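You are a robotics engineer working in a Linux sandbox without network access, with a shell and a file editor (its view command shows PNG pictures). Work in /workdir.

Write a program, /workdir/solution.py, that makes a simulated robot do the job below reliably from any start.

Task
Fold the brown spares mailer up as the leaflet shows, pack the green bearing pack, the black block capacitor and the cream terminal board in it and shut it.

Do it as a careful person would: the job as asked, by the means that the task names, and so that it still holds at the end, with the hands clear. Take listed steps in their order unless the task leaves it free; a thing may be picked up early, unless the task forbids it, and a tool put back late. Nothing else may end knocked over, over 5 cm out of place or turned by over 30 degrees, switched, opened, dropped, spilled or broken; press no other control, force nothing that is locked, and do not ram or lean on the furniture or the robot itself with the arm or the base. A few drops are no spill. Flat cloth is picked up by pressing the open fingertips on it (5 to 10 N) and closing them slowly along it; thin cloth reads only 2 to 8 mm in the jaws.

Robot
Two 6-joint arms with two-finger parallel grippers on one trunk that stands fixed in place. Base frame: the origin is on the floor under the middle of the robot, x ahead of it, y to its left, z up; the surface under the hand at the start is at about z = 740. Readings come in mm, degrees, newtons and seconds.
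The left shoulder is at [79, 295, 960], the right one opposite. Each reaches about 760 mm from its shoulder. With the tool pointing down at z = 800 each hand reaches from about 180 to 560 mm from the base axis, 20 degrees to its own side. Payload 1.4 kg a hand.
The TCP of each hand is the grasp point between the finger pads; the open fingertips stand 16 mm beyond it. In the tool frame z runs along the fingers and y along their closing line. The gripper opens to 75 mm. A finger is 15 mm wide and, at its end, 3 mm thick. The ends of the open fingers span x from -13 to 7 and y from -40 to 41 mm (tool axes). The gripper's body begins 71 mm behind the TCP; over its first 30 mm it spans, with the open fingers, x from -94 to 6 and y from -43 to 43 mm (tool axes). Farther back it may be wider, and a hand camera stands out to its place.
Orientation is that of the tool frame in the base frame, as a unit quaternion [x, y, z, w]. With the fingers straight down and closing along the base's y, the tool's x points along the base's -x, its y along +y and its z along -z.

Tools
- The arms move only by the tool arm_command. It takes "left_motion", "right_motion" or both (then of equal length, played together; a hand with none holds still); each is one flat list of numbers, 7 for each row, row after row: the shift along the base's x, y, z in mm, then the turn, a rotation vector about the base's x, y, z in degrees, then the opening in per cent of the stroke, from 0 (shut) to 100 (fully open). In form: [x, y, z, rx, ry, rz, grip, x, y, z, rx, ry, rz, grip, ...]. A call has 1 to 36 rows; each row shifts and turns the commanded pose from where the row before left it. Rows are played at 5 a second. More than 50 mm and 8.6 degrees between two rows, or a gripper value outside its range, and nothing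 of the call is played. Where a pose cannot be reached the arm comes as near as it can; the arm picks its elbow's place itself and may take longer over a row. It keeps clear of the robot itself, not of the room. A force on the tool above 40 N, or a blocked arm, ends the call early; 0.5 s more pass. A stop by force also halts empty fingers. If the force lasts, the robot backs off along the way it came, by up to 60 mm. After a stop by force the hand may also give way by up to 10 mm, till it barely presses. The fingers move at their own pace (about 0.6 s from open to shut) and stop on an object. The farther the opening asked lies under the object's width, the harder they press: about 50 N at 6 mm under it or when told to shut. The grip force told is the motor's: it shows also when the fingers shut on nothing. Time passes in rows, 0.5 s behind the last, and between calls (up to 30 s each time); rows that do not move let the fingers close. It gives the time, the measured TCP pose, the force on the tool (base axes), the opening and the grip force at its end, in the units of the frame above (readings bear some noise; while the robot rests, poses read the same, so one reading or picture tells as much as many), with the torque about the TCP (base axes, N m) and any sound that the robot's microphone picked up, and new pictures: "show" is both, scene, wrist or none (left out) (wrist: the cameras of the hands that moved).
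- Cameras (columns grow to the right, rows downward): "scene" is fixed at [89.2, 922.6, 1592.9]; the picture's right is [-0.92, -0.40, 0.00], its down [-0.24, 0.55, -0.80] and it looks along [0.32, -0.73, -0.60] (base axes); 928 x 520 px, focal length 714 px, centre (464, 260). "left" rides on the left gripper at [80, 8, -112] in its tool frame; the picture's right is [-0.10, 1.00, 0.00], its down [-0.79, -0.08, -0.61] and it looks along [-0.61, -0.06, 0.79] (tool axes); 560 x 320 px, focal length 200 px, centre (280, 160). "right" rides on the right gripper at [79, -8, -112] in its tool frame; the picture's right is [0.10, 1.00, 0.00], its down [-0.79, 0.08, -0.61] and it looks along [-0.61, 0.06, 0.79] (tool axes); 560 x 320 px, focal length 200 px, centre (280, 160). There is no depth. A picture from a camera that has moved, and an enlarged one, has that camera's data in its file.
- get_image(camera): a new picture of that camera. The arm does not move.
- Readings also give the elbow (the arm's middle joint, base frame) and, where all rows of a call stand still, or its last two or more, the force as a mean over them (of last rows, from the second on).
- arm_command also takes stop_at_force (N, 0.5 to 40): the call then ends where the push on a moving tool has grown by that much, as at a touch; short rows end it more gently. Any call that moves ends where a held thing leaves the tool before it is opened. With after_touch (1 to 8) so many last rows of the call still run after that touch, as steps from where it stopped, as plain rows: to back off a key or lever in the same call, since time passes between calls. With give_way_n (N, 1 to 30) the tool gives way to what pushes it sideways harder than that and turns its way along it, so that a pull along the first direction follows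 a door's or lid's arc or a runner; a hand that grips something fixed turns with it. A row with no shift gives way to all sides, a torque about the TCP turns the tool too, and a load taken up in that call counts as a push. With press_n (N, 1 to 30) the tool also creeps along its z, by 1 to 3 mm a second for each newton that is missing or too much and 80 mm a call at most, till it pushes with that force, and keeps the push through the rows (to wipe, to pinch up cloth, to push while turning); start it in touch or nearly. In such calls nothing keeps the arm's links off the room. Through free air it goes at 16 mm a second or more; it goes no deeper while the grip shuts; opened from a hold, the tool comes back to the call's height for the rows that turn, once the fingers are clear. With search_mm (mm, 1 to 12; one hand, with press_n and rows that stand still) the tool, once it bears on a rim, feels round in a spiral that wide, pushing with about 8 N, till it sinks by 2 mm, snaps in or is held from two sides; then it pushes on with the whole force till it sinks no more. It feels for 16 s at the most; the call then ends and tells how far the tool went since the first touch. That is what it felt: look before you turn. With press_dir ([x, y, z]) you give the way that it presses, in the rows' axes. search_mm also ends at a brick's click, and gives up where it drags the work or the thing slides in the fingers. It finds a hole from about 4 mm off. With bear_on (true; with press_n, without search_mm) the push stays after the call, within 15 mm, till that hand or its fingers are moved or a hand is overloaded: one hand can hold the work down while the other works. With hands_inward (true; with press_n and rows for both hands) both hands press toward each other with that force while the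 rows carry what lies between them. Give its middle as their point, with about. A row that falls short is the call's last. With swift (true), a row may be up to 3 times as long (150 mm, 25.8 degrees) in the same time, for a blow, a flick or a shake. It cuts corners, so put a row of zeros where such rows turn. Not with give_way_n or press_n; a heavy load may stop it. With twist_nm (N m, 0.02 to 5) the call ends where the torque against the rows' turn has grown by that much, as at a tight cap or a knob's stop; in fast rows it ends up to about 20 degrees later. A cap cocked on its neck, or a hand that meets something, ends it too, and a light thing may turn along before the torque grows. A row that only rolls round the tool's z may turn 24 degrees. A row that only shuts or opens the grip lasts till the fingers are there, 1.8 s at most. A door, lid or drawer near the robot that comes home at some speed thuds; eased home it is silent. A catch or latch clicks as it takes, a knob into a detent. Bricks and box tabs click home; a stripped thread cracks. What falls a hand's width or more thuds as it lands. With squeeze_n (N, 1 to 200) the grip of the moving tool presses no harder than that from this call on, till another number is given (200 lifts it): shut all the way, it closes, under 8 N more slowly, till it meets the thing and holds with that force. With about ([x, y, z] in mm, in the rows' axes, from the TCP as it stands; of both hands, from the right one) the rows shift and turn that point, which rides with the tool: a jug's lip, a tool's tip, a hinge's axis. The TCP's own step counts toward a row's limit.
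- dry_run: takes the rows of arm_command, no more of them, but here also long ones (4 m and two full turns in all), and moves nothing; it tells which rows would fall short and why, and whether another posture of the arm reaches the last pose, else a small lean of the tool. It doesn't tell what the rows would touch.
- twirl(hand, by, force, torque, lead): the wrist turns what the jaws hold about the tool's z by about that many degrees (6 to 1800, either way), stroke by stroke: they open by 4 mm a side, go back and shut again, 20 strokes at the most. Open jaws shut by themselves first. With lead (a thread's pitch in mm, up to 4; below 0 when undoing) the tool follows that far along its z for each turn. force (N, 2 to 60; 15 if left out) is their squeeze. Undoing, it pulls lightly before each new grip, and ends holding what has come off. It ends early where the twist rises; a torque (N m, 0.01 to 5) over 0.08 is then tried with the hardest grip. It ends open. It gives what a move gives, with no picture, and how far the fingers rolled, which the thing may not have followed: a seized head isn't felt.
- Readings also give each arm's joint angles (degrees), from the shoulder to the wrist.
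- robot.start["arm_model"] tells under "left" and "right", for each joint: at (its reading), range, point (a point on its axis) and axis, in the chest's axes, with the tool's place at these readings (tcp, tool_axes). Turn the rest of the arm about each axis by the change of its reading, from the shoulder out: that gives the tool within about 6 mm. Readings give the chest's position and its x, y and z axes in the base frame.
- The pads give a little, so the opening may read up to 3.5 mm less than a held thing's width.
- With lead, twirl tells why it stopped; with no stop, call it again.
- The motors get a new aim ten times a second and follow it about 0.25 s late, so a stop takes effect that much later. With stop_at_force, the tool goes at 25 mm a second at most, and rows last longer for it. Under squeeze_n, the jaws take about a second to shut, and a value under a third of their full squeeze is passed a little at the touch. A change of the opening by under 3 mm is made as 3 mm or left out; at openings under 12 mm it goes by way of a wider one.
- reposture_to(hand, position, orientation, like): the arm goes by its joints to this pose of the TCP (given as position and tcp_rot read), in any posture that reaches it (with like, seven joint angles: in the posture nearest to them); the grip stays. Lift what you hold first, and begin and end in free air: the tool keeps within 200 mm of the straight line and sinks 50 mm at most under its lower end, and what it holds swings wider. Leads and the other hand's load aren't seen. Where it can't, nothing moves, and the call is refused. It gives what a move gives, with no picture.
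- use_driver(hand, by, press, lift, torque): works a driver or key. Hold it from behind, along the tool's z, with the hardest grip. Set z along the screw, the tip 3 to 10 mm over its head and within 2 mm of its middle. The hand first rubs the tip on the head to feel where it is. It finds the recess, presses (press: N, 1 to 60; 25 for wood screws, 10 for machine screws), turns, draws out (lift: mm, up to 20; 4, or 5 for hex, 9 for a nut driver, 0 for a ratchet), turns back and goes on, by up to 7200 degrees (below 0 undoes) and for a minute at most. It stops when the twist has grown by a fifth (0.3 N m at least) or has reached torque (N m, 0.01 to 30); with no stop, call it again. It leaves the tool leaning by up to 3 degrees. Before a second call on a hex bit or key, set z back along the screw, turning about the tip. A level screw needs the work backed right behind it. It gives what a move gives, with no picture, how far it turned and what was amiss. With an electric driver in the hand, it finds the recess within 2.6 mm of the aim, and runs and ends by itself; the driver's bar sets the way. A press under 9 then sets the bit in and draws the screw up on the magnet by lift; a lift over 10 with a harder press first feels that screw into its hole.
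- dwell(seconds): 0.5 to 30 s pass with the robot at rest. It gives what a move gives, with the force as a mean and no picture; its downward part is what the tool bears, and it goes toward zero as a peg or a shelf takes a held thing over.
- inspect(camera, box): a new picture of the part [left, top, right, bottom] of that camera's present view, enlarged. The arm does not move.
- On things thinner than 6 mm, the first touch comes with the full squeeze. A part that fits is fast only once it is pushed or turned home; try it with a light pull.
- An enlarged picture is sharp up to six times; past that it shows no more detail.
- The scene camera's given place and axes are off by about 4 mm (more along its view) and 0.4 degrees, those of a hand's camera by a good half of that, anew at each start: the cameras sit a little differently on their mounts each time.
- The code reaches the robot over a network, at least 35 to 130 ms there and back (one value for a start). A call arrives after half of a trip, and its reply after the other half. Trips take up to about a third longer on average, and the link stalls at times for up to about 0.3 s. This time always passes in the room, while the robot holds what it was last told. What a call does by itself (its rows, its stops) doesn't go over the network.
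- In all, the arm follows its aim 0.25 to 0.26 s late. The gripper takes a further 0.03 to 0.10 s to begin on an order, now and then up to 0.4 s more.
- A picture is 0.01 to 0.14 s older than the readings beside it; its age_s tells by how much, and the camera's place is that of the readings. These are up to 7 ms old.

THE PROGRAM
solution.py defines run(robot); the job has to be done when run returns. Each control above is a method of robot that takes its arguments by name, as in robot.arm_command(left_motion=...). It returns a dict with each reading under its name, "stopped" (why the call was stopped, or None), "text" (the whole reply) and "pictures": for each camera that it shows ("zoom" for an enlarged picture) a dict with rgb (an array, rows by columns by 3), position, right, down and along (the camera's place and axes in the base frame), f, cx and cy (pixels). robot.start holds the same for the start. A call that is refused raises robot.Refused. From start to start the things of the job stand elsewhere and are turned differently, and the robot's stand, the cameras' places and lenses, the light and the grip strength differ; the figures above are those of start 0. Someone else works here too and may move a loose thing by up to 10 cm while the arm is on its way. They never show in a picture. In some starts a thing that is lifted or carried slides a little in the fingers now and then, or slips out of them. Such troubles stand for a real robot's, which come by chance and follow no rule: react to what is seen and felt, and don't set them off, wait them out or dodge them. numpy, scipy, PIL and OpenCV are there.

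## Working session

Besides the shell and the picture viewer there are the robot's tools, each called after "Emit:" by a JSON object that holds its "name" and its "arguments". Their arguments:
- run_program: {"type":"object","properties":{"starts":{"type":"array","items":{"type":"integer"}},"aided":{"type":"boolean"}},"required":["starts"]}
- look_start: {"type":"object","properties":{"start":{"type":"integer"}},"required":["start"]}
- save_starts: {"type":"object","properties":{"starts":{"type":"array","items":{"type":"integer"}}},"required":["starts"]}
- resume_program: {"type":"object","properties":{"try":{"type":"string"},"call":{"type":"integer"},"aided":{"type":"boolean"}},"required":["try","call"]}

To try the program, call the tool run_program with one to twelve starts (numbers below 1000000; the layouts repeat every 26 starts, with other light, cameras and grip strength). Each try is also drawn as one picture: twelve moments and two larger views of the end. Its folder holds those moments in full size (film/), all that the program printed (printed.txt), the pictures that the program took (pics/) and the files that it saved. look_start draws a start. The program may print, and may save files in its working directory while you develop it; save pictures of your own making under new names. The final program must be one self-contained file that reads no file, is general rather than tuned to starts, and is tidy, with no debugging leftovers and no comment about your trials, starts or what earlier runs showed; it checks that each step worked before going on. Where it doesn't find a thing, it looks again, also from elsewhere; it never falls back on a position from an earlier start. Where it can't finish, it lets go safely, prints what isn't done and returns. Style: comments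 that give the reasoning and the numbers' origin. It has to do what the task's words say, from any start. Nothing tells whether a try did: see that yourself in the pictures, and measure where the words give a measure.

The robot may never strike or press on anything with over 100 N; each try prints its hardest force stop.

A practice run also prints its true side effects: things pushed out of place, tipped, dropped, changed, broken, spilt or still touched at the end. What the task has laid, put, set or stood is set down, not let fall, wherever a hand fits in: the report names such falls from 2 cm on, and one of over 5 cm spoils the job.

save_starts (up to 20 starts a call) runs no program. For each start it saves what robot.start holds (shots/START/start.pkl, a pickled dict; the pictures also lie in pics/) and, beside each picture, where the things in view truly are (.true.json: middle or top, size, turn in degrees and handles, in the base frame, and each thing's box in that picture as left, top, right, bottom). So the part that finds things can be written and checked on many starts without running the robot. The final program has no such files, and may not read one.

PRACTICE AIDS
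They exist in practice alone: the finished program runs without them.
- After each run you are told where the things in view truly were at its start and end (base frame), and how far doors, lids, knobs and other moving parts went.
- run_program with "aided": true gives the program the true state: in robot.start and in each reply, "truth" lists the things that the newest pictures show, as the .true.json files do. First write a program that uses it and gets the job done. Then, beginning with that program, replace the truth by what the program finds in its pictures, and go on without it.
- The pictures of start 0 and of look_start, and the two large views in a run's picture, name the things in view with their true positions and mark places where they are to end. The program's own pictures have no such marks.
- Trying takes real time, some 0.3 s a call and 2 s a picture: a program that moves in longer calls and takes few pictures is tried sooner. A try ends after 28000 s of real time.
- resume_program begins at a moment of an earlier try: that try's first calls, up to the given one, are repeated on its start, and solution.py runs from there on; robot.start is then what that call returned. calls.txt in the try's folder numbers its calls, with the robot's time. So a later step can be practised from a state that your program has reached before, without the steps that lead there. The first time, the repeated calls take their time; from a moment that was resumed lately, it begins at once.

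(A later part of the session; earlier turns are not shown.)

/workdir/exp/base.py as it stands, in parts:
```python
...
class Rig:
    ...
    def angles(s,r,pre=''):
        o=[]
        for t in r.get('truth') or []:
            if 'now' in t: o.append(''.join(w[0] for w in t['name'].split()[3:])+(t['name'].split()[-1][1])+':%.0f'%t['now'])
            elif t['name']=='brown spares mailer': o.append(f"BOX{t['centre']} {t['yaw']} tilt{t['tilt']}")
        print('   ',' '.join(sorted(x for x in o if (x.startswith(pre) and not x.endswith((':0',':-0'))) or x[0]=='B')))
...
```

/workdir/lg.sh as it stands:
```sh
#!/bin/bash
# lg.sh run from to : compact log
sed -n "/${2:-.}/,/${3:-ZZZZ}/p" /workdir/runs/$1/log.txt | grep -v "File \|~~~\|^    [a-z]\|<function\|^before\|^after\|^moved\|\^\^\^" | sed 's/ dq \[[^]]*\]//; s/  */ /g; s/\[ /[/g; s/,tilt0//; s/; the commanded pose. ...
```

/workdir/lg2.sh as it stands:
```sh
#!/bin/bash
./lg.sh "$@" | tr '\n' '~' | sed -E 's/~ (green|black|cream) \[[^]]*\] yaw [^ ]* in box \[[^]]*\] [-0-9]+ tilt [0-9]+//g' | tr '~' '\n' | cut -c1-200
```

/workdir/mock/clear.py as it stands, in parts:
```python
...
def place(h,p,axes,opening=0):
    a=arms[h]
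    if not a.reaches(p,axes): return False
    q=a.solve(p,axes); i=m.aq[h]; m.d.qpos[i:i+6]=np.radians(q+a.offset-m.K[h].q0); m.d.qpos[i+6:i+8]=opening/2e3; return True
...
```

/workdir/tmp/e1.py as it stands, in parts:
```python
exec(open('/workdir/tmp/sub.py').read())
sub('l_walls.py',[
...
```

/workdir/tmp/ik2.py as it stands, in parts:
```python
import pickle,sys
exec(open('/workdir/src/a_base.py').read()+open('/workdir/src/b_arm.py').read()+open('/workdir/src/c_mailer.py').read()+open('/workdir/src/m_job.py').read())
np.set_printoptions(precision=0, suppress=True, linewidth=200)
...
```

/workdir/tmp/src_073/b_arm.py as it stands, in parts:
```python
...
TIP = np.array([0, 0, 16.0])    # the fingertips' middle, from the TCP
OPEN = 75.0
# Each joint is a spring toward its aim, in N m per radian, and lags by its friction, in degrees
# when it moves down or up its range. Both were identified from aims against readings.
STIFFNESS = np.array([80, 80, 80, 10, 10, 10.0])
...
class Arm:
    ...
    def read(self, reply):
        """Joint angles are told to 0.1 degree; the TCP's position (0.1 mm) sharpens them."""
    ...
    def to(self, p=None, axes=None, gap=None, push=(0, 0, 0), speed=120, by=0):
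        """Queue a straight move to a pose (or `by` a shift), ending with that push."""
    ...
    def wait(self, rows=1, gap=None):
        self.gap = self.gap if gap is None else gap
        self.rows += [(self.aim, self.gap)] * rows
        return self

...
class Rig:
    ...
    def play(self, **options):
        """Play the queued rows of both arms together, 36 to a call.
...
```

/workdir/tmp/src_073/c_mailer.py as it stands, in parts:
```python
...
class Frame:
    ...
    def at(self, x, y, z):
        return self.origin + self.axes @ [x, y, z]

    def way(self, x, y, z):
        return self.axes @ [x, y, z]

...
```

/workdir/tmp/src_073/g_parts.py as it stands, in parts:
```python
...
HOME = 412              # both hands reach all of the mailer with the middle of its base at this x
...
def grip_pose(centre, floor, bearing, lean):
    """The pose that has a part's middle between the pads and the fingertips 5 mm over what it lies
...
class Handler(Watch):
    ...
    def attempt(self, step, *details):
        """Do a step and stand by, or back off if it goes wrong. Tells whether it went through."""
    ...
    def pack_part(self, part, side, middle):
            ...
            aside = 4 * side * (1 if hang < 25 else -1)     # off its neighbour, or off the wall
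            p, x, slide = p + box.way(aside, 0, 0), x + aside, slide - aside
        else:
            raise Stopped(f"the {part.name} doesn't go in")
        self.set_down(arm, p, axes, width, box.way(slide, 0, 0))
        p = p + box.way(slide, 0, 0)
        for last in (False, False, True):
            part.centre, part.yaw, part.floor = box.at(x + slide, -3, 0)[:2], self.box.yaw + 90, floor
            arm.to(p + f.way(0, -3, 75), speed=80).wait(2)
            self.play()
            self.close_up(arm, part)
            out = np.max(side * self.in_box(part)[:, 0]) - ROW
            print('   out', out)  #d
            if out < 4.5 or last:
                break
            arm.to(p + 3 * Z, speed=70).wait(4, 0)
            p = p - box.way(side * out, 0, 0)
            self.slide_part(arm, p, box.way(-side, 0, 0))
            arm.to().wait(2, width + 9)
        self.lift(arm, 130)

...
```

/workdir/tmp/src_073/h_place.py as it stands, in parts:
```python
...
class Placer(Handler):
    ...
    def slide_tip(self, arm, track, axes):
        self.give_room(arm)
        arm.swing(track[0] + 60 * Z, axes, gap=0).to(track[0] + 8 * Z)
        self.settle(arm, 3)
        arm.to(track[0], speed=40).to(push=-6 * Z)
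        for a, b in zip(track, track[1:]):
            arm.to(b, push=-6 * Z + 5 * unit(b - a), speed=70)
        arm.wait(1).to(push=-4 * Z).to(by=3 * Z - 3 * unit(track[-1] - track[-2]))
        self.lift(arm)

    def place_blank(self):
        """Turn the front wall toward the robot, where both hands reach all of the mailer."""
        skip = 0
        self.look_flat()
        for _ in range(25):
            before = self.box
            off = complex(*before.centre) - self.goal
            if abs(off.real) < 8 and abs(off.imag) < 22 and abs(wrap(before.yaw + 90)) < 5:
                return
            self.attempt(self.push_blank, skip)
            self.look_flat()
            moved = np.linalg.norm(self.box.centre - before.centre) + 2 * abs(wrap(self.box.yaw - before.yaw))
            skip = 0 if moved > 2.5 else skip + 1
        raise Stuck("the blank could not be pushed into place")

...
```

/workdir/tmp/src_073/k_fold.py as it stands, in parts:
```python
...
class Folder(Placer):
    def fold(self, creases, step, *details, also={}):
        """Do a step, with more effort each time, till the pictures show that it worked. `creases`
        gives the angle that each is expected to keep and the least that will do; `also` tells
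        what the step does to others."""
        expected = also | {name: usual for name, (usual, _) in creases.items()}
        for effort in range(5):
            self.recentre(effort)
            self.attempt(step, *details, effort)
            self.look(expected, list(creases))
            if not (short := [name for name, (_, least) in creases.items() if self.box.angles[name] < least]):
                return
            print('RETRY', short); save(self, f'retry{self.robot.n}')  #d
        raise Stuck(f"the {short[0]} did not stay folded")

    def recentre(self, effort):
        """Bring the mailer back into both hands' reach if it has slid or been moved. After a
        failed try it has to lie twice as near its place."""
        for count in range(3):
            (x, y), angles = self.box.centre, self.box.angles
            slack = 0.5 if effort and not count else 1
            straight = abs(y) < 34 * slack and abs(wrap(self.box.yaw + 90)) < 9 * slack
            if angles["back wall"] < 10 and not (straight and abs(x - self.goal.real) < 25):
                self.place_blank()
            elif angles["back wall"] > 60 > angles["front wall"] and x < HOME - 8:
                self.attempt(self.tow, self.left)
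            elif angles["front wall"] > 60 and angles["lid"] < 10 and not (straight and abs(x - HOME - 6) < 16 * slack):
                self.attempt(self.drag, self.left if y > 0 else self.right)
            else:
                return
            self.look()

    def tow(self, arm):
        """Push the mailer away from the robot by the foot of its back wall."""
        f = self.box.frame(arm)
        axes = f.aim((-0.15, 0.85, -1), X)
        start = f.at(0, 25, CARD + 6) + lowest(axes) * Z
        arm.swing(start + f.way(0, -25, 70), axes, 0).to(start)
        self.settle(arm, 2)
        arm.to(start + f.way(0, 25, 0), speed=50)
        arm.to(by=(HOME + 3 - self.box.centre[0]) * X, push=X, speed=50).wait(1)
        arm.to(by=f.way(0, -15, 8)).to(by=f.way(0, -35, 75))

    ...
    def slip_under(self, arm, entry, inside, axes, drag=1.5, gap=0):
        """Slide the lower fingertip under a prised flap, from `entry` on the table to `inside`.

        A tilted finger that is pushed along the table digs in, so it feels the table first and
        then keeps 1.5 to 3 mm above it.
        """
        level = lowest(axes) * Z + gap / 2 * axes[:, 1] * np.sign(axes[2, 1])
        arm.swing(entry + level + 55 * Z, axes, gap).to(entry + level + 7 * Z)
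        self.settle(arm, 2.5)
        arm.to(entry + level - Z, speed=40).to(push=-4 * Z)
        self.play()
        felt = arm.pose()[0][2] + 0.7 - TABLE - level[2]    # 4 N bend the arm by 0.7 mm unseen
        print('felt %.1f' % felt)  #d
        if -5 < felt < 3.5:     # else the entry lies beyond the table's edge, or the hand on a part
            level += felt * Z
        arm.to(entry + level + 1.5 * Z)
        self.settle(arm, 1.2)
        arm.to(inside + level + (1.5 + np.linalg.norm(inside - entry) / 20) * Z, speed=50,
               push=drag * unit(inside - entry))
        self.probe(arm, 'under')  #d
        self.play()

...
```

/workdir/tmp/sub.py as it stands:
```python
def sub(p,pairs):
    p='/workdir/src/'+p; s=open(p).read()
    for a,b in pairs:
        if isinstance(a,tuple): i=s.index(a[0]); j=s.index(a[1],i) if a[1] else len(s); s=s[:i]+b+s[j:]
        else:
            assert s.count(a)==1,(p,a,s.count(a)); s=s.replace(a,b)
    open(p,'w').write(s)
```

```bash
cd /workdir; for f in runs/073_*/log.txt runs/066_*/log.txt; do awk -v f=$f '/spot/{for(i=1;i<=NF;i++) if($i ~ /^-?[0-9]\.[0-9][0-9]$/ && $i<1.15) print f, $0}' $f; done | cut -c6-120; grep -h "moved" runs/073_*/log.txt runs/066_*/log.txt | awk '{printf "%.1f ",$2}'; echo; grep -H -E "share 0\.[0-7]" runs/073_*/log.txt | cut -c6-150; grep -H "Dropped" runs/073_*/log.txt runs/066_*/log.txt runs/062_*/log.txt | cut -c6-60; grep -h "hang" runs/073_*/log.txt | awk '{printf "%.1f ",$2}'; echo;  grep -h "   out" runs/073_*/log.txt | awk '{printf "%.1f ",$2}'
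```

```text
073_start26/log.txt    spot black block capacitor 1.02 [415.  -1.] 0
073_start26/log.txt    spot green bearing pack 0.91 [412.  23.] 0
073_start26/log.txt    spot cream terminal board 0.52 [411. -35.] 0
073_start27/log.txt    spot green bearing pack 1.02 [401.  42.] 0
073_start27/log.txt    spot cream terminal board 0.65 [405. -28.] 0
073_start28/log.txt    spot green bearing pack 0.96 [417.  18.] 0
073_start28/log.txt    spot cream terminal board 0.59 [413. -40.] 0
073_start30/log.txt    spot green bearing pack 1.02 [402.  44.] 0
073_start30/log.txt    spot cream terminal board 0.68 [401. -24.] 0
073_start32/log.txt    spot green bearing pack 1.09 [405.  20.] 0
073_start32/log.txt    spot cream terminal board 0.64 [418. -35.] 0
073_start33/log.txt    spot green bearing pack 1.00 [407.  29.] 0
073_start33/log.txt    spot cream terminal board 0.75 [411. -37.] 0
073_start34/log.txt    spot green bearing pack 1.06 [414.  -1.] 3
073_start34/log.txt    spot cream terminal board 0.00 [ 483. -335.] 0
073_start34/log.txt    spot cream terminal board 0.68 [418. -57.] 0
073_start37/log.txt    spot green bearing pack 1.07 [411.  23.] 0
073_start37/log.txt    spot cream terminal board 0.65 [411. -37.] 177
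073_start38/log.txt    spot green bearing pack 0.00 [557. 264.] 0
073_start38/log.txt    spot black block capacitor 0.88 [426.  36.] 180
073_start38/log.txt    spot cream terminal board 0.48 [428. -40.] 0
073_start41/log.txt    spot cream terminal board 0.00 [ 357. -280.] 0
073_start41/log.txt    spot black block capacitor 1.06 [413.  43.] 180
073_start41/log.txt    spot cream terminal board 0.60 [428. -21.] 0
073_start44/log.txt    spot green bearing pack 0.00 [560. 340.] 0
073_start44/log.txt    spot black block capacitor 0.89 [399.  38.] 189
073_start44/log.txt    spot cream terminal board 0.49 [424. -31.] 9
073_start48/log.txt    spot green bearing pack 0.97 [394. 364.] 33
073_start48/log.txt    spot black block capacitor 1.07 [413.  35.] 183
073_start48/log.txt    spot cream terminal board 0.55 [417. -25.] 3
066_start10/log.txt    spot cream terminal board 0.70 [431. -38.] 0
066_start14/log.txt    spot green bearing pack 0.69 [545. 200.] 78
066_start14/log.txt    spot black block capacitor 0.90 [444. 323.] 183
066_start14/log.txt    spot green bearing pack 0.00 [534. 325.] 0
066_start14/log.txt    spot green bearing pack 1.06 [409.  12.] 0
066_start14/log.txt    spot cream terminal board 0.71 [409. -47.] 0
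066_start16/log.txt    spot black block capacitor 1.11 [400.  20.] 180
066_start16/log.txt    spot cream terminal board 0.67 [401. -46.] 0
066_start17/log.txt    spot black block capacitor 0.00 [458. 369.] 0
066_start17/log.txt    spot black block capacitor 0.72 [791. 257.] 270
066_start17/log.txt    spot black block capacitor 0.82 [412.  32.] 183
066_start17/log.txt    spot cream terminal board 0.60 [429. -28.] 6
066_start19/log.txt    spot green bearing pack 1.00 [408.  44.] 3
066_start19/log.txt    spot cream terminal board 0.50 [409. -15.] 0
066_start21/log.txt    spot black block capacitor 1.09 [415.  40.] 177
066_start21/log.txt    spot cream terminal board 0.57 [427. -21.] 0
066_start23/log.txt    spot green bearing pack 1.00 [415.  26.] 0
066_start23/log.txt    spot cream terminal board 0.70 [415. -38.] 0
066_start24/log.txt    spot cream terminal board 0.56 [574. 112.] 63
066_start24/log.txt    spot cream terminal board 0.78 [ 578. -540.] 111
066_start24/log.txt    spot cream terminal board 1.03 [ 554. -445.] 111
066_start24/log.txt    spot black block capacitor 0.00 [626. 201.] 0
066_start24/log.txt    spot black block capacitor 1.03 [400.  31.] 183
066_start24/log.txt    spot cream terminal board 0.57 [421. -31.] 3
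066_start25/log.txt    spot green bearing pack 0.00 [372. 288.] 0
066_start25/log.txt    spot black block capacitor 0.79 [401.  34.] 183
066_start25/log.txt    spot cream terminal board 0.61 [402. -29.] 0
066_start3/log.txt    spot black block capacitor 0.00 [422. 242.] 0
066_start3/log.txt    spot black block capacitor 0.90 [255.  21.] 60
066_start3/log.txt    spot cream terminal board 0.54 [429. -39.] 18
0.1 0.2 0.0 0.0 0.1 0.0 0.1 0.1 0.1 0.1 0.1 0.1 0.2 0.1 0.1 0.1 0.1 0.2 0.0 0.1 0.1 0.1 0.1 0.1 
073_start28/log.txt:TROUBLE Dropped('a part slipped fro
066_start24/log.txt:TROUBLE Dropped('a part slipped fro
062_start18/log.txt:TROUBLE Dropped('a part slipped fro
062_start4/log.txt:TROUBLE Dropped('a part slipped from
062_start8/log.txt:TROUBLE Dropped('a part slipped from
062_start8/log.txt:TROUBLE Dropped('a part slipped from
-0.8 -0.5 -0.6 -1.0 -1.3 0.0 -2.0 -1.3 -0.6 0.5 -2.2 -0.2 -1.3 -0.9 -1.2 1.0 -1.9 -0.6 -0.7 -0.4 -1.2 -1.7 -1.0 -0.4 -3.2 -0.1 -0.4 -0.4 0.5 -0.9 -1.0 -1.0 -0.6 -0.9 0.9 -0.5 
-65.0 -13.3 -0.0 -65.0 0.4 0.0 -65.0 -13.7 0.0 -65.0 -1.3 0.0 -65.0 -12.7 0.0 -65.0 -1.1 0.0 -65.0 -14.1 0.0 -65.0 -10.9 0.0 -65.0 0.0 0.0 -65.0 -1.7 0.0 -65.0 0.0 0.0 -65.0 -2.0 0.0 
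```

```bash
cd /workdir; for s in 27 28 33 32; do echo "=== $s"; ./lg2.sh 073_start$s 'CHECKPOINT prised' 'CHECKPOINT ears' | grep -B5 -A6 "RETRY" | cut -c1-170; done | head -90
```

```text
=== 27
lean 30 force 14.1 landed 5.4 -0.9
slid 3 -5.8 -0.4
gap 72.8 miss [4.4 3. 4.3]
[rolled] c114 t281 box(390,-11,-92) RLW3  r tip [71. 171.3 13.9] miss [4.3 2.7 9.1] F [1.7 -0.2 -11.7] gap 50.4
[look RLW] c119 t288 box(390,-11,-92)   share 0.99 (391,-11,-91) RLW2 FW14 BW-1 lid1 | d(1.0,-0.1,0.5) 
RETRY ['right lid wing']
CHECKPOINT retry119 call 119
lean 30 force 14.0 landed 5.5 -0.8
slid 4 -7.3 -0.6
gap 73.1 miss [4.3 3. 4.4]
[rolled] c130 t310 box(387,-5,-89) RLW40  r tip [76.4 169.4 15.4] miss [-3.5 4.5 8.4] F [0.8 -0.5 -12. ] gap 52.1
[look RLW] c135 t316 box(387,-5,-89) RLW20  share 0.98 (387,-5,-89) RLW18 FW14 BW-1 lid1 | d(-0.0,0.4,-0.1) 
=== 28
lean 30 force 14.0 landed 5.9 0.4
slid 3 -2.2 0.7
gap 73.1 miss [4.3 -2.5 2.7]
[rolled] c159 t340 box(380,-25,-87)   l tip [73.1 170.8 15. ] miss [5.7 3.2 7.9] F [1.8 -0.7 -10.8] gap 50.4
[look LLW] c164 t347 box(380,-25,-87)   share 0.98 (381,-27,-87) LLW-0 FW15 BW-0 lid0 | d(0.7,-1.3,0.1) 
RETRY ['left lid wing']
CHECKPOINT retry164 call 164
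 flat 494 [381.1 -26.1] -86.85297617688079
[flat] c167 t347 box(380,-25,-87) 
[look ] c170 t347 box(380,-25,-87)   share 0.98 (381,-27,-87) FW15 BW-0 lid0 | d(0.7,-1.4,0.0) 
lean 35 force 12.5 landed 7.7 0.4
slid 4 -6.2 0.5
=== 33
lean 30 force 14.0 landed 6.0 -1.3
slid 3 -5.8 -0.5
gap 73.1 miss [4.9 -1.4 5.4]
[rolled] c78 t216 box(381,1,-87)   l tip [67.9 171.7 12.4] miss [7.2 2.3 10.6] F [1.9 -0.8 -10.3] gap 50.7
[look LLW] c83 t222 box(381,1,-87)   share 0.99 (381,2,-87) LLW1 FW16 BW-1 lid1 | d(0.2,1.0,-0.5) 
RETRY ['left lid wing']
CHECKPOINT retry83 call 83
lean 30 force 14.0 landed 7.1 -1.3
slid 3 -7.4 -0.5
gap 73.1 miss [5.3 -1.9 5.6]
[rolled] c93 t244 box(379,-4,-89) LLW42  l tip [70.3 176. 20.7] miss [2.4 -2. 3.1] F [1.2 -1.8 -10.7] gap 54.4
[look LLW] c98 t250 box(378,-4,-89) LLW20  share 0.98 (378,-3,-89) LLW18 FW16 BW-1 lid1 | d(0.5,0.8,-0.3) 
--
lean 20 force 18.0 landed 5.3 0.4
slid 4 -2.0 0.6
gap 73.4 miss [2.5 -3.2 3. ]
[rolled] c202 t487 box(420,-6,-89) BW75 LBE99 LFE100 LIW7  l tip [159.3 -12.4 17.5] miss [1.1 2.4 7.8] F [0.6 -0.3 -12.7] gap 54.1
[look LIW] c207 t494 box(420,-6,-88) BW78 LBE86 LFE85  share 0.94 (420,-6,-88) LIW7 FW80 BW78 lid-2 | d(-0.3,-0.3,-0.4) FW+4 RFE-9 LFE-4
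RETRY ['left inner wall']
CHECKPOINT retry207 call 207
lean 20 force 20.0 landed 5.7 0.4
slid 3 -5.6 0.9
gap 72.1 miss [4.3 -3.2 3.2]
[rolled] c216 t515 box(422,-14,-87) BW81 LFE96 LIW35 LWT12  l tip [159.7 -14.2 17.8] miss [-2. 4.2 6.7] F [0.6 -0.4 -14.5] gap 57.5
[look LIW] c221 t522 box(422,-14,-87) BW78 LFE85 LIW14 LWT1  share 0.94 (421,-14,-87) LIW14 FW81 BW80 lid-3 | d(-0.9,0.4,0.2) FW+5 lid-3 RFE-9 LFE-6
=== 32
lean 30 force 14.2 landed 7.0 0.6
slid 4 -2.8 0.7
gap 73.1 miss [5.5 1.5 2.5]
[rolled] c131 t309 box(391,-19,-92) RLW4  r tip [72.7 169.9 15.3] miss [5.5 4.1 7.6] F [1.7 -0.9 -10.4] gap 50.3
[look RLW] c136 t316 box(391,-19,-92)   share 0.92 (393,-20,-92) RLW4 FW20 BW-0 lid1 | d(1.8,-1.2,0.2) FW+3 LFE-3
RETRY ['right lid wing']
CHECKPOINT retry136 call 136
 flat 475 [393. -18.8] -91.7588607168618
[flat] c139 t316 box(391,-19,-92) 
 push right (105+207.7j) 25 0 -> 381 -10 -91
 flat 480 [379.8 -11.2] -91.20492567143708
[flat] c144 t329 box(379,-10,-91) 
--
felt -8.0
[under] c205 t445 box(409,-6,-90) BW68  r tip [40.5 -112.3 3.3] miss [-0.5 0.3 0.6] F [-0.2 0.7 -1.7] gap 0.0
[upright] c206 t447 box(409,-6,-90) FW95  r tip [40. -55.5 56. ] miss [-0.3 -5.3 -6.3] F [-2.1 7.1 -3.7] gap 0.0
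[flat] c207 t449 box(409,-6,-90) FW46  r tip [51.7 -23.1 17.9] miss [-11.7 3.5 11.6] F [-0.3 0.6 -1.7] gap 0.0
[look FW] c212 t465 box(409,-6,-90)   share 0.94 (409,-6,-90) FW45 BW67 lid2 | d(-0.0,-0.5,-0.3) 
RETRY ['front wall']
CHECKPOINT retry212 call 212
[flat] c216 t480 box(409,-6,-90) FW144 LFE-19 RFE-19  r tip [46.1 -27.3 25.5] miss [-6.1 4.7 1.3] F [-4.1 10.1 -13.4] gap 0.0
[look FW] c221 t496 box(409,-6,-90) FW145 LFE-11 RFE-11  share 0.90 (412,-6,-90) FW85 BW67 lid2 | d(2.9,-0.7,-0.2) FW-60 RIW+3 LIW+3
CHECKPOINT walls call 221
== walls done, cpu 31
[flat] c224 t506 box(409,-6,-90) BW71 FW86 LBE146  l tip [54.4 34.2 24.4] miss [-0.5 -0.9 -2.3] F [-0.6 0.3 -0.9] gap 0.0
```

```bash
cd /workdir; cat src/c_mailer.py; ./lg.sh 073_start34 | grep -B4 -A6 "board 0.00" | cut -c1-150
```

```text
# ----------------------------------------------------------------------------------- the mailer

# The die-cut, measured on pictures of the flat blank. Creases, from the middle of the base:
WALL, EAR, OUTER, TOP, INNER, LID, WING, TUCK = 56.5, 85.0, 88.4, 146.3, 153.1, 114.5, 77.0, 224.0
EAR_END, INNER_END = 137.3, 209.0
INSIDE = 80.0       # from the middle to a finished side wall
CENTROID = 47j      # of its area
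LUGS = 9.0          # how far they stand out of the capacitor
SIDES = {1: "right ", -1: "left "}


def die_cut():
    """Each panel, parents first: its parent, a point and the direction of its crease (folding up
    is positive) and its outline, anticlockwise on the flat blank."""
    def both(half):
        return half + [(-x, y) for x, y in reversed(half)]

    panels = {
        "base": (None, (0, 0), (1, 0), both([(OUTER, -WALL), (OUTER, WALL)])),
        "front wall": ("base", (0, -WALL), (-1, 0),
                       both([(0, -103.8), (7.4, -106.9), (10.5, -114.3), (EAR, -114.3), (EAR, -WALL)])),
        "back wall": ("base", (0, WALL), (1, 0), both([(EAR, WALL), (EAR, LID)])),
        "lid": ("back wall", (0, LID), (1, 0), both([(WING, LID), (WING, TUCK)])),
        "tuck": ("lid", (0, TUCK), (1, 0), both([(72.3, TUCK), (72.3, 254), (70.6, 262.4),
                                                 (65.9, 269.6), (58.7, 274.3), (50.3, 276)])),
    }
    ear = [(EAR, 60), (133.3, 60), (EAR_END, 64), (EAR_END, 96.4), (112.5, 110.4), (EAR, 112.4)]
    right = {
        "front ear": ("front wall", EAR, [(x, -y) for x, y in reversed(ear)]),
        "back ear": ("back wall", EAR, ear),
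        "outer wall": ("base", OUTER, [(OUTER, -57.9), (TOP, -57.9), (TOP, 57.9), (OUTER, 57.9)]),
        "wall top": ("outer wall", TOP, [(TOP, -54), (INNER, -54), (INNER, 54), (TOP, 54)]),
        "inner wall": ("wall top", INNER,
                       [(INNER, -54), (INNER_END, -50.8), (INNER_END, 50.8), (INNER, 54)]),
        "lid wing": ("lid", WING, [(WING, 117.3), (85, 118.8), (93, 122.5), (101, 128.5), (109, 138),
                                   (125.8, 163.5), (125.8, 200.5), (WING, 217.5)]),
    }
    for side, prefix in SIDES.items():
        for name, (parent, crease, outline) in right.items():
            panels[prefix + name] = (prefix + parent if parent in right else parent,
                                     (side * crease, 0), (0, -side),
                                     [(side * x, y) for x, y in outline[::side]])
    return {name: (parent, np.array([*point, 0.0]), np.array([*axis, 0.0]),
                   np.array([(x, y, 0.0) for x, y in outline]))
            for name, (parent, point, axis, outline) in panels.items()}


PANELS = die_cut()


class Frame:
    """The mailer's frame as one hand sees it: x runs out to that hand's side, so one description
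    of a move serves both hands."""

    def __init__(self, centre, yaw, side=1):
        self.origin = np.array([*centre, TABLE])
        self.axes = turn(Z, yaw) * [side, 1, 1]

    def at(self, x, y, z):
        return self.origin + self.axes @ [x, y, z]

    def way(self, x, y, z):
        return self.axes @ [x, y, z]

    def aim(self, along, camera):
        return attitude(self.way(*along), self.way(*camera))


class Mailer:
    """Where the mailer lies and how far each crease is folded."""

    def __init__(self, centre, yaw):
        self.centre, self.yaw = np.array(centre, float), yaw
        self.angles = dict.fromkeys(PANELS, 0.0)

    def but(self, angles, move=(0, 0, 0)):
        """A copy with other angles at these creases, moved along x and y and turned."""
        other = Mailer(self.centre + move[:2], self.yaw + move[2])
        other.angles = self.angles | angles
        return other

    def frame(self, arm):
        return Frame(self.centre, self.yaw, arm.side)

    def placed(self):
        """Axes and origins that carry each panel from the flat die-cut to where it is."""
        poses = {None: (turn(Z, self.yaw), np.array([*self.centre, TABLE + CARD / 2]))}
        for name, (parent, point, axis, _) in PANELS.items():
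            axes, origin = poses[parent]
            folded = axes @ turn(axis, self.angles[name])
            poses[name] = folded, origin + (axes - folded) @ point
        return [np.array(column) for column in zip(*list(poses.values())[1:])]


def corners(size, x=0, y=0, z=0):
    """Those of a cuboid of this size, with the middle of its underside at x, y, z."""
    return np.array([(i, j, k) for i in (-0.5, 0.5) for j in (-0.5, 0.5) for k in (0, 1)]) * size + [x, y, z]


class Part:
    """A thing to pack: its length, width and height, the cuboids that it is made of, its hues and
    where it lies."""

    def __init__(self, name, size, solids, period, hues, gaps, bleed):
        self.name, self.size, self.solids = name, np.array(size, float), solids
        self.period = period    # the turn after which it looks the same
        self.hues = hues
        self.gaps = gaps        # the width of the marks on it that have other hues
        self.bleed = bleed      # pixels by which its hues spread beyond its outline
        self.centre, self.yaw, self.floor = None, 0.0, TABLE


def the_parts():
    """Sizes and hues were measured on pictures. Two lugs stand out of the capacitor's side, and the
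    board's brass studs, too thin to count, stand 7 mm over its slab."""
    lugs = [corners((5, LUGS, 2), x, 16.5, 12) for x in (-14, 14)]
    return [Part("green bearing pack", (50, 50, 18), [corners((50, 50, 18))], 90,
                 [GREEN, PALE_GREEN], 26, 1.6),
            Part("black block capacitor", (47, 42, 21), [corners((47, 33, 21), y=-LUGS / 2), *lugs],
                 360, [GREY], 0, 0.2),
            Part("cream terminal board", (56, 36, 23), [corners((56, 36, 16))], 180,
                 [CREAM, BRASS], 30, 1.2)]
 err [1.6 -14.8] -1.0
 out -14.105428571224557
[look ] c266 t629 box(415,-27,-87) 
 green [412.4 13.8 752. ] yaw -176.0 in box [-41.1 -0.9 12. ] -89 tilt 0  share 0.91 (417,-27,-87) FW93 BW89 lid-23 | d(2.0,0.1,0.2) FW+3 LWT+3 LIW-3
 spot cream terminal board 0.00 [483. -335.] 0
 spot cream terminal board 1.29 [542. -368.] 90
 err [-2.4 -1.8] 4.0
 spot cream terminal board 1.57 [545. -366.] 87
 err [0.6 0.2] 1.0
 grip miss [-3.4 0.2 -1.4] lean 20
 opening 55.2 56.0
```

```bash
cd /workdir; cat src/d_sight.py
```

```text
# --------------------------------------------------------------------------------------- seeing

EDGE_BIAS = 0.35    # pixels by which bright card seems to stand out over the dark table


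class View:
    """A picture, and the place and axes (right, down, along) of the camera that took it.

    `slack` is how far off these may be, in mm and degrees, and `cast` the table's hue in this
    camera. The `hidden` solids, each given by its corners, are blacked out.
    """

    def __init__(self, picture, position, axes, slack, cast=None, hidden=()):
        self.position, self.axes, self.slack = np.array(position, float), axes, slack
        self.f, self.middle = picture["f"], np.array([picture["cx"], picture["cy"]])
        rgb = cv2.GaussianBlur(picture["rgb"].astype(np.float32), (0, 0), 0.7) + 4
        self.size = np.array(rgb.shape[1::-1])
        self.shown = np.ones(rgb.shape[:2], np.float32)
        for solid in hidden:
            if self.local(solid)[:, 2].min() > 10:
                cv2.fillConvexPoly(self.shown, cv2.convexHull(np.int32(self.project(solid))), 0)
        self.light = rgb.mean(2) * self.shown
        self.tint = rgb @ np.float32([1.25, -0.5, -0.5])
        hue = -np.diff(np.log(cv2.GaussianBlur(rgb, (0, 0), 1)), axis=2)
        if cast is None:
            # The greenest of what lies before the robot is the table. Its sheen pales that hue by
            # up to 0.15, so the card, which is matt, then puts the cast right.
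            pixels = self.project(table_grid(10, (350, 620), (-370, 370)))
            hues = self.read(hue, pixels)[self.read(self.shown, pixels) > 0.9]
            cast = np.median(hues[hues[:, 0] < np.percentile(hues[:, 0], 10) + 0.12], axis=0)
            card = hues[np.linalg.norm(hues - cast - BROWN[0], axis=1) < 0.18]
            cast = np.float32(np.median(card, axis=0) - BROWN[0]) if len(card) > 30 else cast
        self.cast, self.hue = cast, hue - cast
        self.card, self.table = self.like(*BROWN), self.like(*BARE)
        self.coarse = cv2.resize(self.card - np.maximum(self.table, 0.3 * (self.shown - self.card)), None,
                                 fx=0.25, fy=0.25, interpolation=cv2.INTER_AREA)

    def like(self, hue, spread):
        """From 1 for pixels of that hue to 0 for those farther from it than the spread."""
        distance = np.linalg.norm((self.hue - np.float32(hue)) / np.float32(spread), axis=2)
        return np.clip(3 - 3 * distance, 0, 1) * self.shown

    def local(self, points):
        return (points - self.position) @ self.axes

    def project(self, points):
        local = self.local(points)
        return self.middle + self.f * local[..., :2] / np.maximum(local[..., 2:], 1)

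    def rays(self, pixels):
        flat = (pixels - self.middle) / self.f
        return flat @ self.axes[:, :2].T + self.axes[:, 2]

    def read(self, image, pixels):
        """The image's values between its pixels, and 0 outside it."""
        places = np.float32(pixels - 0.5).reshape(len(pixels), -1, 2)
        values = cv2.remap(image, places, None, cv2.INTER_LINEAR)
        return values.reshape(pixels.shape[:-1] + image.shape[2:])


def table_grid(step, xs=(100, 800), ys=(-560, 600), z=TABLE):
    """Points on a level plane: rows go with x and columns with y."""
    x, y = np.meshgrid(np.arange(*xs, step), np.arange(*ys, step), indexing="ij")
    return np.dstack([x, y, np.full(x.shape, z)])


NAMES = list(PANELS)
PIVOTS, CREASES = (np.array([panel[i] for panel in PANELS.values()]) for i in (1, 2))


def lineage(name):
    return [name] + lineage(PANELS[name][0]) if name else []


def die_cut_samples():
    """A map of the flat die-cut, a pixel to the mm, that holds each panel's number plus one, and
    points every 6 mm round each panel with their outline's direction and their panel's number."""
    sheet, points = np.zeros((600, 600), np.uint8), []
    for number, (*_, outline) in enumerate(PANELS.values()):
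        cv2.fillPoly(sheet, [np.int32(np.round(16 * (outline[:, :2] + 299.5)))], number + 1, shift=4)
        for a, b in zip(outline, np.roll(outline, -1, 0)):
            count = int(np.linalg.norm(b - a) / 6)
            points += [(*(a + (b - a) * (i + 0.5) / count), *unit(b - a), number) for i in range(count)]
    points = np.array(points)
    tabs = (np.abs(points[:, 0]) == INNER_END) & (np.abs(np.abs(points[:, 1]) - 30) < 13)
    return sheet, points[~tabs, :3], points[~tabs, 3:6], points[~tabs, 6].astype(int)


SHEET, RIM_POINTS, RIM_WAYS, RIM_PANELS = die_cut_samples()
MOVED_BY = np.array([[crease in lineage(name) for crease in NAMES] for name in NAMES])


def depths(axes, origins, view, pixels):
    """For each panel and pixel, the depth at which the pixel's ray meets it, or infinity."""
    eye = np.einsum("pij,pi->pj", axes, view.position - origins)[:, None]
    rays = view.rays(pixels) @ axes
    depth = -eye[..., 2] / np.where(rays[..., 2] == 0, 1e-9, rays[..., 2])
    cell = np.clip(eye[..., :2] + depth[..., None] * rays[..., :2] + 300, 0, 599).astype(int)
    met = SHEET[cell[..., 1], cell[..., 0]] == np.arange(1, len(NAMES) + 1)[:, None]
    return np.where(met & (depth > 0), depth, np.inf)


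class Edges:
    """The edges of the mailer that a view should show. Cut edges of the card are dark, so what
    shows is the outline of the face that is turned to the camera."""

    def __init__(self, box, view):
        axes, origins = box.placed()
        facing = np.sign(((view.position - origins) * axes[:, :, 2]).sum(1))
        normals = axes[:, :, 2] * facing[:, None]
        own = RIM_PANELS
        points = np.einsum("pij,pj->pi", axes[own], RIM_POINTS) + origins[own] + normals[own] * CARD / 2
        pixels, depth = view.project(points), view.local(points)[:, 2]
        way = view.project(points + np.einsum("pij,pj->pi", axes[own], RIM_WAYS)) - pixels
        length = np.linalg.norm(way, axis=1) + 1e-9
        outward = way[:, ::-1] * [-1, 1] * (facing[own] / length)[:, None]
        scale = view.f / np.maximum(depth, 1)
        before = depths(axes, origins, view, pixels - outward * scale[:, None])
        beyond = depths(axes, origins, view, pixels + outward * 4 * scale[:, None])
        before[own, np.arange(len(own))] = np.inf
        free = np.isinf(beyond.min(0))
        behind = beyond.argmin(0)
        flush = (~free & ((normals[behind] * normals[own]).sum(1) > cos(25))
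                 & (((points - origins[behind]) * normals[behind]).sum(1) < 4))
        shown = ((before.min(0) > depth) & ~flush & (depth > 40) & (length > 0.3 * scale)
                 & (view.read(view.shown, pixels + 4 * outward) > 0.9))
        self.view, self.panels, self.points = view, own[shown], points[shown]
        self.pixels, self.outward, self.free = pixels[shown], outward[shown], free[shown]
        self.scale = scale[shown]

    def evidence(self, reach):
        """Offsets across each edge, in pixels, and how much the picture there looks like it, from
        0 to 1. Against the table the tint drops by a quarter of the brightness or more; against
        other card only the shade changes."""
        step = max(0.5, reach / 12)
        lag = int(np.ceil(1.2 / step))
        offsets = np.arange(-int(reach / step) - 2 * lag, int(reach / step) + 2 * lag + 1) * step
        pixels = self.pixels[:, None] + self.outward[:, None] * offsets[:, None]
        tint, light, card = (self.view.read(image, pixels)
                             for image in (self.view.tint, self.view.light, self.view.card))
        inner, outer = slice(lag, -3 * lag), slice(3 * lag, -lag)
        level = np.maximum(light[:, inner], light[:, outer]) + 8
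        strength = (tint[:, inner] - tint[:, outer]) / level * (light[:, outer] > 1)
        shade = np.abs(light[:, inner] - light[:, outer]) / level * card[:, 4 * lag:]
        strength = np.where(self.free[:, None], strength, np.maximum(strength, 1.2 * shade))
        return offsets[2 * lag:-2 * lag], np.clip(strength, 0, 1) * card[:, :-4 * lag] ** 0.3

    def matches(self, reach):
        """The offset at which each edge shows, and whether it does."""
        offsets, strength = self.evidence(reach)
        best = np.argmax(strength * np.exp(-0.5 * (offsets / reach) ** 2), axis=1)
        best, each = np.clip(best, 1, len(offsets) - 2), np.arange(len(strength))
        a, b, c = (strength[each, best + i] for i in (-1, 0, 1))
        peak = np.clip(0.5 * (a - c) / np.minimum(a - 2 * b + c, -1e-6), -1, 1)
        return offsets[best] + peak * (offsets[1] - offsets[0]), b > 0.08


def fit(box, views, place, creases, reaches=(12, 8, 6, 4, 3, 2, 2)):
    """Move the model and the cameras till the model's edges lie on those in the pictures.

    `place` (mm, degrees) and `creases` (degrees, by name) say how far each may be expected to
    move. Edges are sought within the `reaches`, in mm. The result is the share
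    of each view's edges that were found, and the covariance of all that was fitted.
    """
    slack = np.r_[place[0], place[0], place[1], [creases.get(name, 1e-3) for name in NAMES],
                  np.ravel([[*np.repeat(view.slack, 3), 0.4] for view in views])]
    moved, first = np.zeros(len(slack)), 3 + len(NAMES)
    for reach in reaches:
        axes, origins = box.placed()
        pivots = np.einsum("pij,pj->pi", axes, PIVOTS) + origins
        lines = np.einsum("pij,pj->pi", axes, CREASES)
        rows, misses, widths, shares = [], [], [], []
        for number, view in enumerate(views):
            edges = Edges(box, view)
            if not len(edges.points):
                shares.append(0)
                continue
            pixels = max(1.5, reach * np.median(edges.scale))
            offset, found = edges.matches(pixels)
            local = view.local(edges.points)
            slope = np.c_[edges.outward, -(edges.outward * local[:, :2]).sum(1) / local[:, 2]]
            world = slope @ view.axes.T
            row = np.zeros((len(local), len(slack)))
            row[:, :2] = world[:, :2]
            row[:, 2] = np.radians(np.cross(edges.points - origins[0], world)[:, 2])
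            row[:, 3:first] = MOVED_BY[edges.panels] * np.radians(
                (np.cross(lines, edges.points[:, None] - pivots) * world[:, None]).sum(2))
            row[:, first + 7 * number:][:, :7] = np.c_[-slope, np.radians(np.cross(slope, local)),
                                                       edges.free / edges.scale]
            rows.append(row[found])
            offset -= edges.free * (EDGE_BIAS + moved[first + 7 * number + 6])
            misses.append((offset / edges.scale)[found])
            widths.append((0.4 * pixels / edges.scale)[found])
            shares.append((found & (np.abs(offset) < 0.6 * pixels))[edges.free].sum())
        if not rows:
            return shares, np.diag(slack ** 2)
        rows, misses, widths = np.vstack(rows), np.concatenate(misses), np.concatenate(widths)
        step = np.zeros(len(slack))
        for _ in range(4):
            # Neighbouring points err alike, so each counts as if twice as uncertain.
            weights = 1 / (2 * widths) ** 2 / (1 + ((misses - rows @ step) / widths) ** 2) ** 2
            normal = (rows.T * weights) @ rows + np.diag(slack ** -2.0)
            step = np.linalg.solve(normal, (rows.T * weights) @ misses - moved / slack ** 2)
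        moved += step
        box.centre, box.yaw = box.centre + step[:2], box.yaw + step[2]
        box.angles = {name: box.angles[name] + change for name, change in zip(NAMES, step[3:])}
        for view, change in zip(views, step[first:].reshape(-1, 7)):
            view.position = view.position + view.axes @ change[:3]
            view.axes = view.axes @ spin(change[3:6])
    return shares, np.linalg.inv(normal)


def cover(box, views):
    """How much card, less table, the views show within the model's silhouette, in square mm."""
    outlines = [outline @ axes.T + origin for axes, origin, (*_, outline) in zip(*box.placed(), PANELS.values())]
    ends, total = np.cumsum([len(outline) for outline in outlines])[:-1], 0
    for view in views:
        mask = np.zeros(view.coarse.shape, np.uint8)
        for outline in np.split(np.int32(4 * view.project(np.vstack(outlines)) - 8), ends):
            cv2.fillPoly(mask, [outline], 1, shift=4)
        total += (view.coarse * mask).sum() * (4 * np.linalg.norm(view.position - [*box.centre, TABLE]) / view.f) ** 2
    return total


def agreement(box, views):
    """How well the model fits. Each point of an edge counts from -0.3, if nothing shows within 4 mm
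    of it, to 0.7; card that the silhouette covers counts the same for 6 x 5 mm."""
    total = cover(box, views) / 45
    for view in views:
        edges = Edges(box, view)
        if len(edges.points):
            reach = max(2, 4 * np.median(edges.scale))
            offsets, strength = edges.evidence(reach)
            total += (np.minimum(strength / 0.3, 1) * np.exp(-(offsets / reach) ** 2)).max(1).sum()
            total -= 0.3 * len(strength)
    return total


def doubtful(box, views):
    """The creases beyond which the views show under 70 % of the edges that they should."""
    shown, found = np.zeros((2, len(NAMES)))
    for view in views:
        edges = Edges(box, view)
        if len(edges.points):
            _, there = edges.matches(max(1.5, 2.5 * np.median(edges.scale)))
            np.add.at(shown, edges.panels, 1)
            np.add.at(found, edges.panels, there)
    return [name for name, part, whole in zip(NAMES, found @ MOVED_BY, shown @ MOVED_BY) if part < 0.7 * whole]


def locate(box, views, worked, free):
    """The mailer near a guess. The model is slid onto the card; the creases that were just `worked`
    are tried at all angles, and so are those of the `free` ones that don't fit; then every edge is
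    fitted. Gives the agreement, the share of the outline that was found, and the mailer."""
    for step in (32, 16, 8, 4):
        moves = np.vstack([[0, 0, 0], np.eye(3), -np.eye(3)]) * [step, step, step / 2]
        for _ in range(6):
            box, last = max((box.but({}, move) for move in moves), key=lambda box: cover(box, views)), box
            if box.yaw == last.yaw and (box.centre == last.centre).all():
                break
    views = [copy.copy(view) for view in views]
    slack = {name: 6 if name in worked else 3 if name in free else 0.3 for name in NAMES[1:]}

    def swung(names):
        """The mailer with the one of these creases turned that fits best, if that gains 5 points."""
        trials = [box] + [box.but({name: angle}) for name in names
                          for angle in range(-36, 91 if name == "lid" else 135, 6)]
        return trials[np.argmax([agreement(trial, views) + 5 * (trial is box) for trial in trials])]

    fit(box, views, (8, 3), slack, (12, 8, 5))
    for name in worked:
        box = swung([name])
    for _ in range(4):
        fit(box, views, (4, 2), slack, (8, 5, 3))
        box, last = swung([name for name in doubtful(box, views) if name in free]), box
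        if box is last:
            break
    found, _ = fit(box, views, (4, 2), slack, (6, 4, 3, 2, 2))
    return agreement(box, views), sum(found) / max(sum(Edges(box, view).free.sum() for view in views), 99), box


def flat_candidates(views, count=3):
    """The likeliest places of the flat blank: card where it would lie, table all round it."""
    step = 6
    grid = table_grid(step, (-50, 950), (-620, 620), TABLE + CARD)
    evidence = sum(view.read(view.card - view.table, view.project(grid)) for view in views)
    inside = cv2.resize(np.float32(SHEET > 0), None, fx=1 / step, fy=1 / step, interpolation=cv2.INTER_AREA)
    template = 2 * inside - cv2.dilate(inside, np.ones((7, 7)))
    middle, found = (len(inside) - 1) / 2, []
    for yaw in range(0, 360, 4):
        turned = cv2.warpAffine(template, cv2.getRotationMatrix2D((middle, middle), -yaw, 1), template.shape)
        _, score, _, (column, row) = cv2.minMaxLoc(cv2.matchTemplate(evidence, turned.T.copy(), cv2.TM_CCORR))
        found.append((score, yaw, grid[row, column, :2] + middle * step))
    best = []
    for _, yaw, centre in sorted(found, key=lambda candidate: -candidate[0]):
        if all(abs(wrap(yaw - box.yaw)) > 20 for box in best):
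            best.append(Mailer(centre, wrap(yaw)))
    return best[:count]


def part_evidence(part, view, grid, step):
    """On a level grid: 1 where the view shows the part's hues, with the gaps that print and brass
    leave in them closed up, and -1 where it shows card or table."""
    pixels = view.project(grid)
    own = view.read(np.max([view.like(*hue) for hue in part.hues], axis=0), pixels)
    own = cv2.morphologyEx(own, cv2.MORPH_CLOSE, disc(part.gaps / step / 2))
    return own - view.read(np.maximum(view.card, view.table), pixels) * (1 - own)


def disc(radius):
    return cv2.getStructuringElement(cv2.MORPH_ELLIPSE, (2 * round(radius) + 1,) * 2)


def part_candidates(part, views, count=3):
    """The likeliest places of a part: blobs of its hue and size, as many views agree."""
    step = 4
    grid = table_grid(step, z=TABLE + 12)
    radius = step * np.hypot(*np.mgrid[-13:14, -13:14])
    inside, ring = np.float32(radius < 18), np.float32((radius > 40) & (radius < 52))
    votes = 0
    for view in views:
        evidence = part_evidence(part, view, grid, step)
        votes += (np.maximum(cv2.filter2D(evidence, -1, inside / inside.sum()), 0)
                  * np.maximum(cv2.filter2D(-evidence, -1, ring / ring.sum()), 0) ** 2)
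    found = []
    for _ in range(count):
        column, row = cv2.minMaxLoc(votes)[3]
        found.append(grid[row, column, :2])
        cv2.circle(votes, (column, row), 12, 0, -1)
    return found


def slopes(image):
    """An image's steepest slope in any channel, as a complex number with its direction doubled, so
    that a step up and a step down along the same line are alike."""
    slope = np.atleast_3d(cv2.Sobel(image, -1, 1, 0) + 1j * cv2.Sobel(image, -1, 0, 1)) / 8
    slope = (slope ** 2).sum(2)
    return slope / np.sqrt(np.abs(slope) + 1e-9)


def part_template(part, view, place, yaw, level, half=56):
    """What the part would give at that place, on a level grid: its hues and the lines round its
    silhouette and its top."""
    inside, top = np.zeros((2, 2 * half + 1, 2 * half + 1), np.float32)
    for solid in part.solids:
        rays = solid @ turn(Z, yaw).T + place - view.position
        flat = (view.position + rays * (level - view.position[2]) / rays[:, 2:] - place)[:, 1::-1] + half
        cv2.fillConvexPoly(inside, cv2.convexHull(np.int32(16 * flat)), 1, shift=4)
        cv2.fillConvexPoly(top, cv2.convexHull(np.int32(16 * flat[1::2])), 1, shift=4)
    lines = slopes(cv2.GaussianBlur(np.dstack([inside, top]), (0, 0), 1))
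    lines /= np.abs(lines).sum()
    inside = cv2.dilate(inside, disc(part.bleed * np.linalg.norm(view.position - place) / view.f))
    ring = cv2.dilate(inside, disc(6)) - inside
    return np.float32(np.dstack([(inside / inside.sum() - ring / ring.sum()) / 2, lines.real, lines.imag]))


def match_part(part, views, guess, floor, reach=20, half=56):
    """Lay the part, as each camera would see it, on the pictures near a guess. Gives the score (up
    to 1 for its hues and 1 for its edges), the centre and the yaw. Of many views the four nearest
    that show the part's hues there are used; the better half of them makes the score."""
    place, level = np.r_[np.round(guess), floor], floor + 10
    yaws, scores = np.arange(0, part.period, 3), []
    grid = table_grid(1, *(place[:2, None] + [-half - reach, half + reach + 1]), level)
    for view in sorted(views, key=lambda view: np.linalg.norm(view.position - place)):
        evidence = part_evidence(part, view, grid, 1)
        if len(scores) == 4 or np.mean(evidence[half:-half, half:-half] > 0.5) < 0.2:
            continue
        pixels = view.project(grid)
        lines = slopes(np.dstack([np.log(view.read(view.light, pixels) + 4), view.read(view.hue, pixels)]))
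        # A step by a fifth counts fully; it is spread over 3 mm, or over 3 pixels where these are larger.
        full = 0.2 / 3 / max(1, np.linalg.norm(view.position - place) / view.f)
        lines /= np.maximum(np.abs(lines), full)
        seen = np.float32(np.dstack([evidence, lines.real, lines.imag]))
        scores.append([cv2.matchTemplate(seen, part_template(part, view, place, yaw, level), cv2.TM_CCORR)
                       for yaw in yaws])
    if not scores:
        return 0, guess, 0
    total = (np.maximum(scores, 0) ** 2).sum(0)
    best = np.unravel_index(total.argmax(), total.shape)
    each = np.sort([score[best[0]][best[1:]] for score in scores])
    return each[len(each) // 2:].mean(), place[:2] + best[1:] - reach, yaws[best[0]]


def turned_round(view, centre, yaw, floor):
    """Whether the capacitor lies the other way round. Its lugs are small and often hidden, but its
    top has a line of print 5 mm high on their side and one half as high on the other."""
    top = table_grid(0.5, (-19, 19), (-17.5, 9), 21) @ turn(Z, yaw).T + [*centre, floor]
    ink = cv2.morphologyEx(np.log(view.read(view.light, view.project(top)) + 4), cv2.MORPH_TOPHAT, disc(9))
    far, near = np.array_split(np.convolve(ink.mean(0), np.ones(10), "same"), 2)
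    return far.max() > 1.2 * near.max()


class Table:
    """The table's front edge, and how much room each place has to the things that stay on it."""
    STEP = 5

    def __init__(self, views, box, parts):
        self.grid = table_grid(self.STEP)
        self.places = self.grid[..., 0] + 1j * self.grid[..., 1]
        votes = 0
        for view in views:
            rays = view.position - self.grid
            steep = rays[..., 2] > 0.45 * np.linalg.norm(rays, axis=2)      # flat rays land far off
            votes += steep & (view.read(view.table, view.project(self.grid)) > 0.7)
        bare = votes >= 2
        columns = bare.any(0) & (np.abs(self.places[0].imag) < 420)
        self.edge = np.percentile(self.places[bare.argmax(0), 0].real[columns], 25)
        free = bare | (self.places.real < self.edge + 15) | (self.distance(self.under(box)) < 15)
        for part in parts:
            free |= np.abs(self.places - complex(*part.centre)) < 55
        free = cv2.morphologyEx(np.uint8(free), cv2.MORPH_CLOSE, disc(1))
        self.room = self.distance(free == 0)

    def distance(self, taken):
        return self.STEP * cv2.distanceTransform(np.uint8(~taken), cv2.DIST_L2, 5)

    def under(self, box):
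        """The places that the flat blank covers."""
        return on_sheet((self.places - complex(*box.centre)) / heading(box.yaw))

    def at(self, values, places):
        cells = (places - self.places[0, 0]) / self.STEP
        return values[np.clip(np.round(cells.real), 0, values.shape[0] - 1).astype(int),
                      np.clip(np.round(cells.imag), 0, values.shape[1] - 1).astype(int)]


def on_sheet(places):
    return SHEET[tuple(np.clip(part + 300, 0, 599).astype(int) for part in (places.imag, places.real))] > 0
```

```bash
cd /workdir; cat > tmp/e2.py <<'EOF'
exec(open('/workdir/tmp/sub.py').read())
sub('k_fold.py',[
('''        for effort in range(5):
            self.recentre(effort)
            self.attempt(step, *details, effort)''','''        for effort in (0, 1, 2, 3, 4, 2, 4):
            self.recentre(effort)
            self.attempt(step, *details, effort)'''),
('''        failed try it has to lie twice as near its place."""
''','''        failed try it has to lie twice as near its place, and for the front wall, whose hand works
        close to the robot's stand, farther out."""
        far = HOME + 8 * min(effort, 2)
'''),
('''> angles["front wall"] and x < HOME - 8:
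                self.attempt(self.tow, self.left)''','''> angles["front wall"] and x < far - 8:
                self.attempt(self.tow, self.left, far + 3 - x)'''),
('def tow(self, arm):','def tow(self, arm, distance):'),
('arm.to(by=(HOME + 3 - self.box.centre[0]) * X, push=X, speed=50)','arm.to(by=distance * X, push=X, speed=50)'),
('arm.to(entry + level - Z, speed=40).to(push=-4 * Z)','arm.to(entry + level - Z, speed=LANDING).to(push=-4 * Z)'),
])
sub('h_place.py',[
('arm.to(track[0], speed=40).to(push=-6 * Z)','arm.to(track[0], speed=LANDING).to(push=-6 * Z)'),
('''            self.attempt(self.push_blank, skip)
''','''            pushed = self.attempt(self.push_blank, skip)
'''),
('skip = 0 if moved > 2.5 else skip + 1','skip = 0 if pushed and moved > 2.5 else skip + 1'),
])
sub('b_arm.py',[
('OPEN = 75.0\n','OPEN = 75.0\nLANDING = 18        # mm/s; fingertips that meet the bare table twice as fast can jolt it with 40 N\n'),
])
sub('g_parts.py',[
('''            arm.to(p + f.way(0, -3, 75), speed=80).wait(2)
            self.play()
''','''            # Only with the hand upright does its camera see all of the part over the side wall.
            arm.to(p + f.way(0, -3, 75), speed=80)
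            arm.to(*grip_pose(box.at(np.clip(x + slide, -28, 28), -6, 0)[:2], floor + 75, outward, 0)).wait(2)
            self.play()
'''),
('''            arm.to(p + 3 * Z, speed=70).wait(4, 0)''','''            arm.to(p + f.way(0, -3, 75), axes).to(p + 3 * Z, speed=70).wait(4, 0)'''),
])
EOF
python3 tmp/e2.py; cat t/mock.py | head -40; ls t; grep -l "pack_part\|\.pack(" t/*.py
```

```text
def mockjob(robot):
    job=Job.__new__(Job); rb=Counted(robot); Rig.__init__(job, rb); job.parts=[]; job.goal=400+0j; job.free=set(NAMES[1:])
    for a in job.arms: a.offset=np.array(robot.cal[a.name][0]); a.shift=np.array(robot.cal[a.name][1])
    SAG[:]=0; PLAY[:]=0
    job.box=true_box(job)
    def look(job,*a,**k): job.stand_by(); job.box=true_box(job); tell(job,'look'); print('    hits',robot.report())
    Job.look=look
    def pr(job,arm,tag='',pic=()): probe(job,arm,tag+' f%d'%len(robot.film)) if job.play() is None else 0; print('    hits',robot.report())
    Job.probe=pr
    global save,print
    save=lambda *a:None; print=builtins.print
    job.stand_by()
    return job
a.py
b.py
c.py
d1.py
dry.py
empty.py
m1.py
m2.py
mock.py
r.py
```

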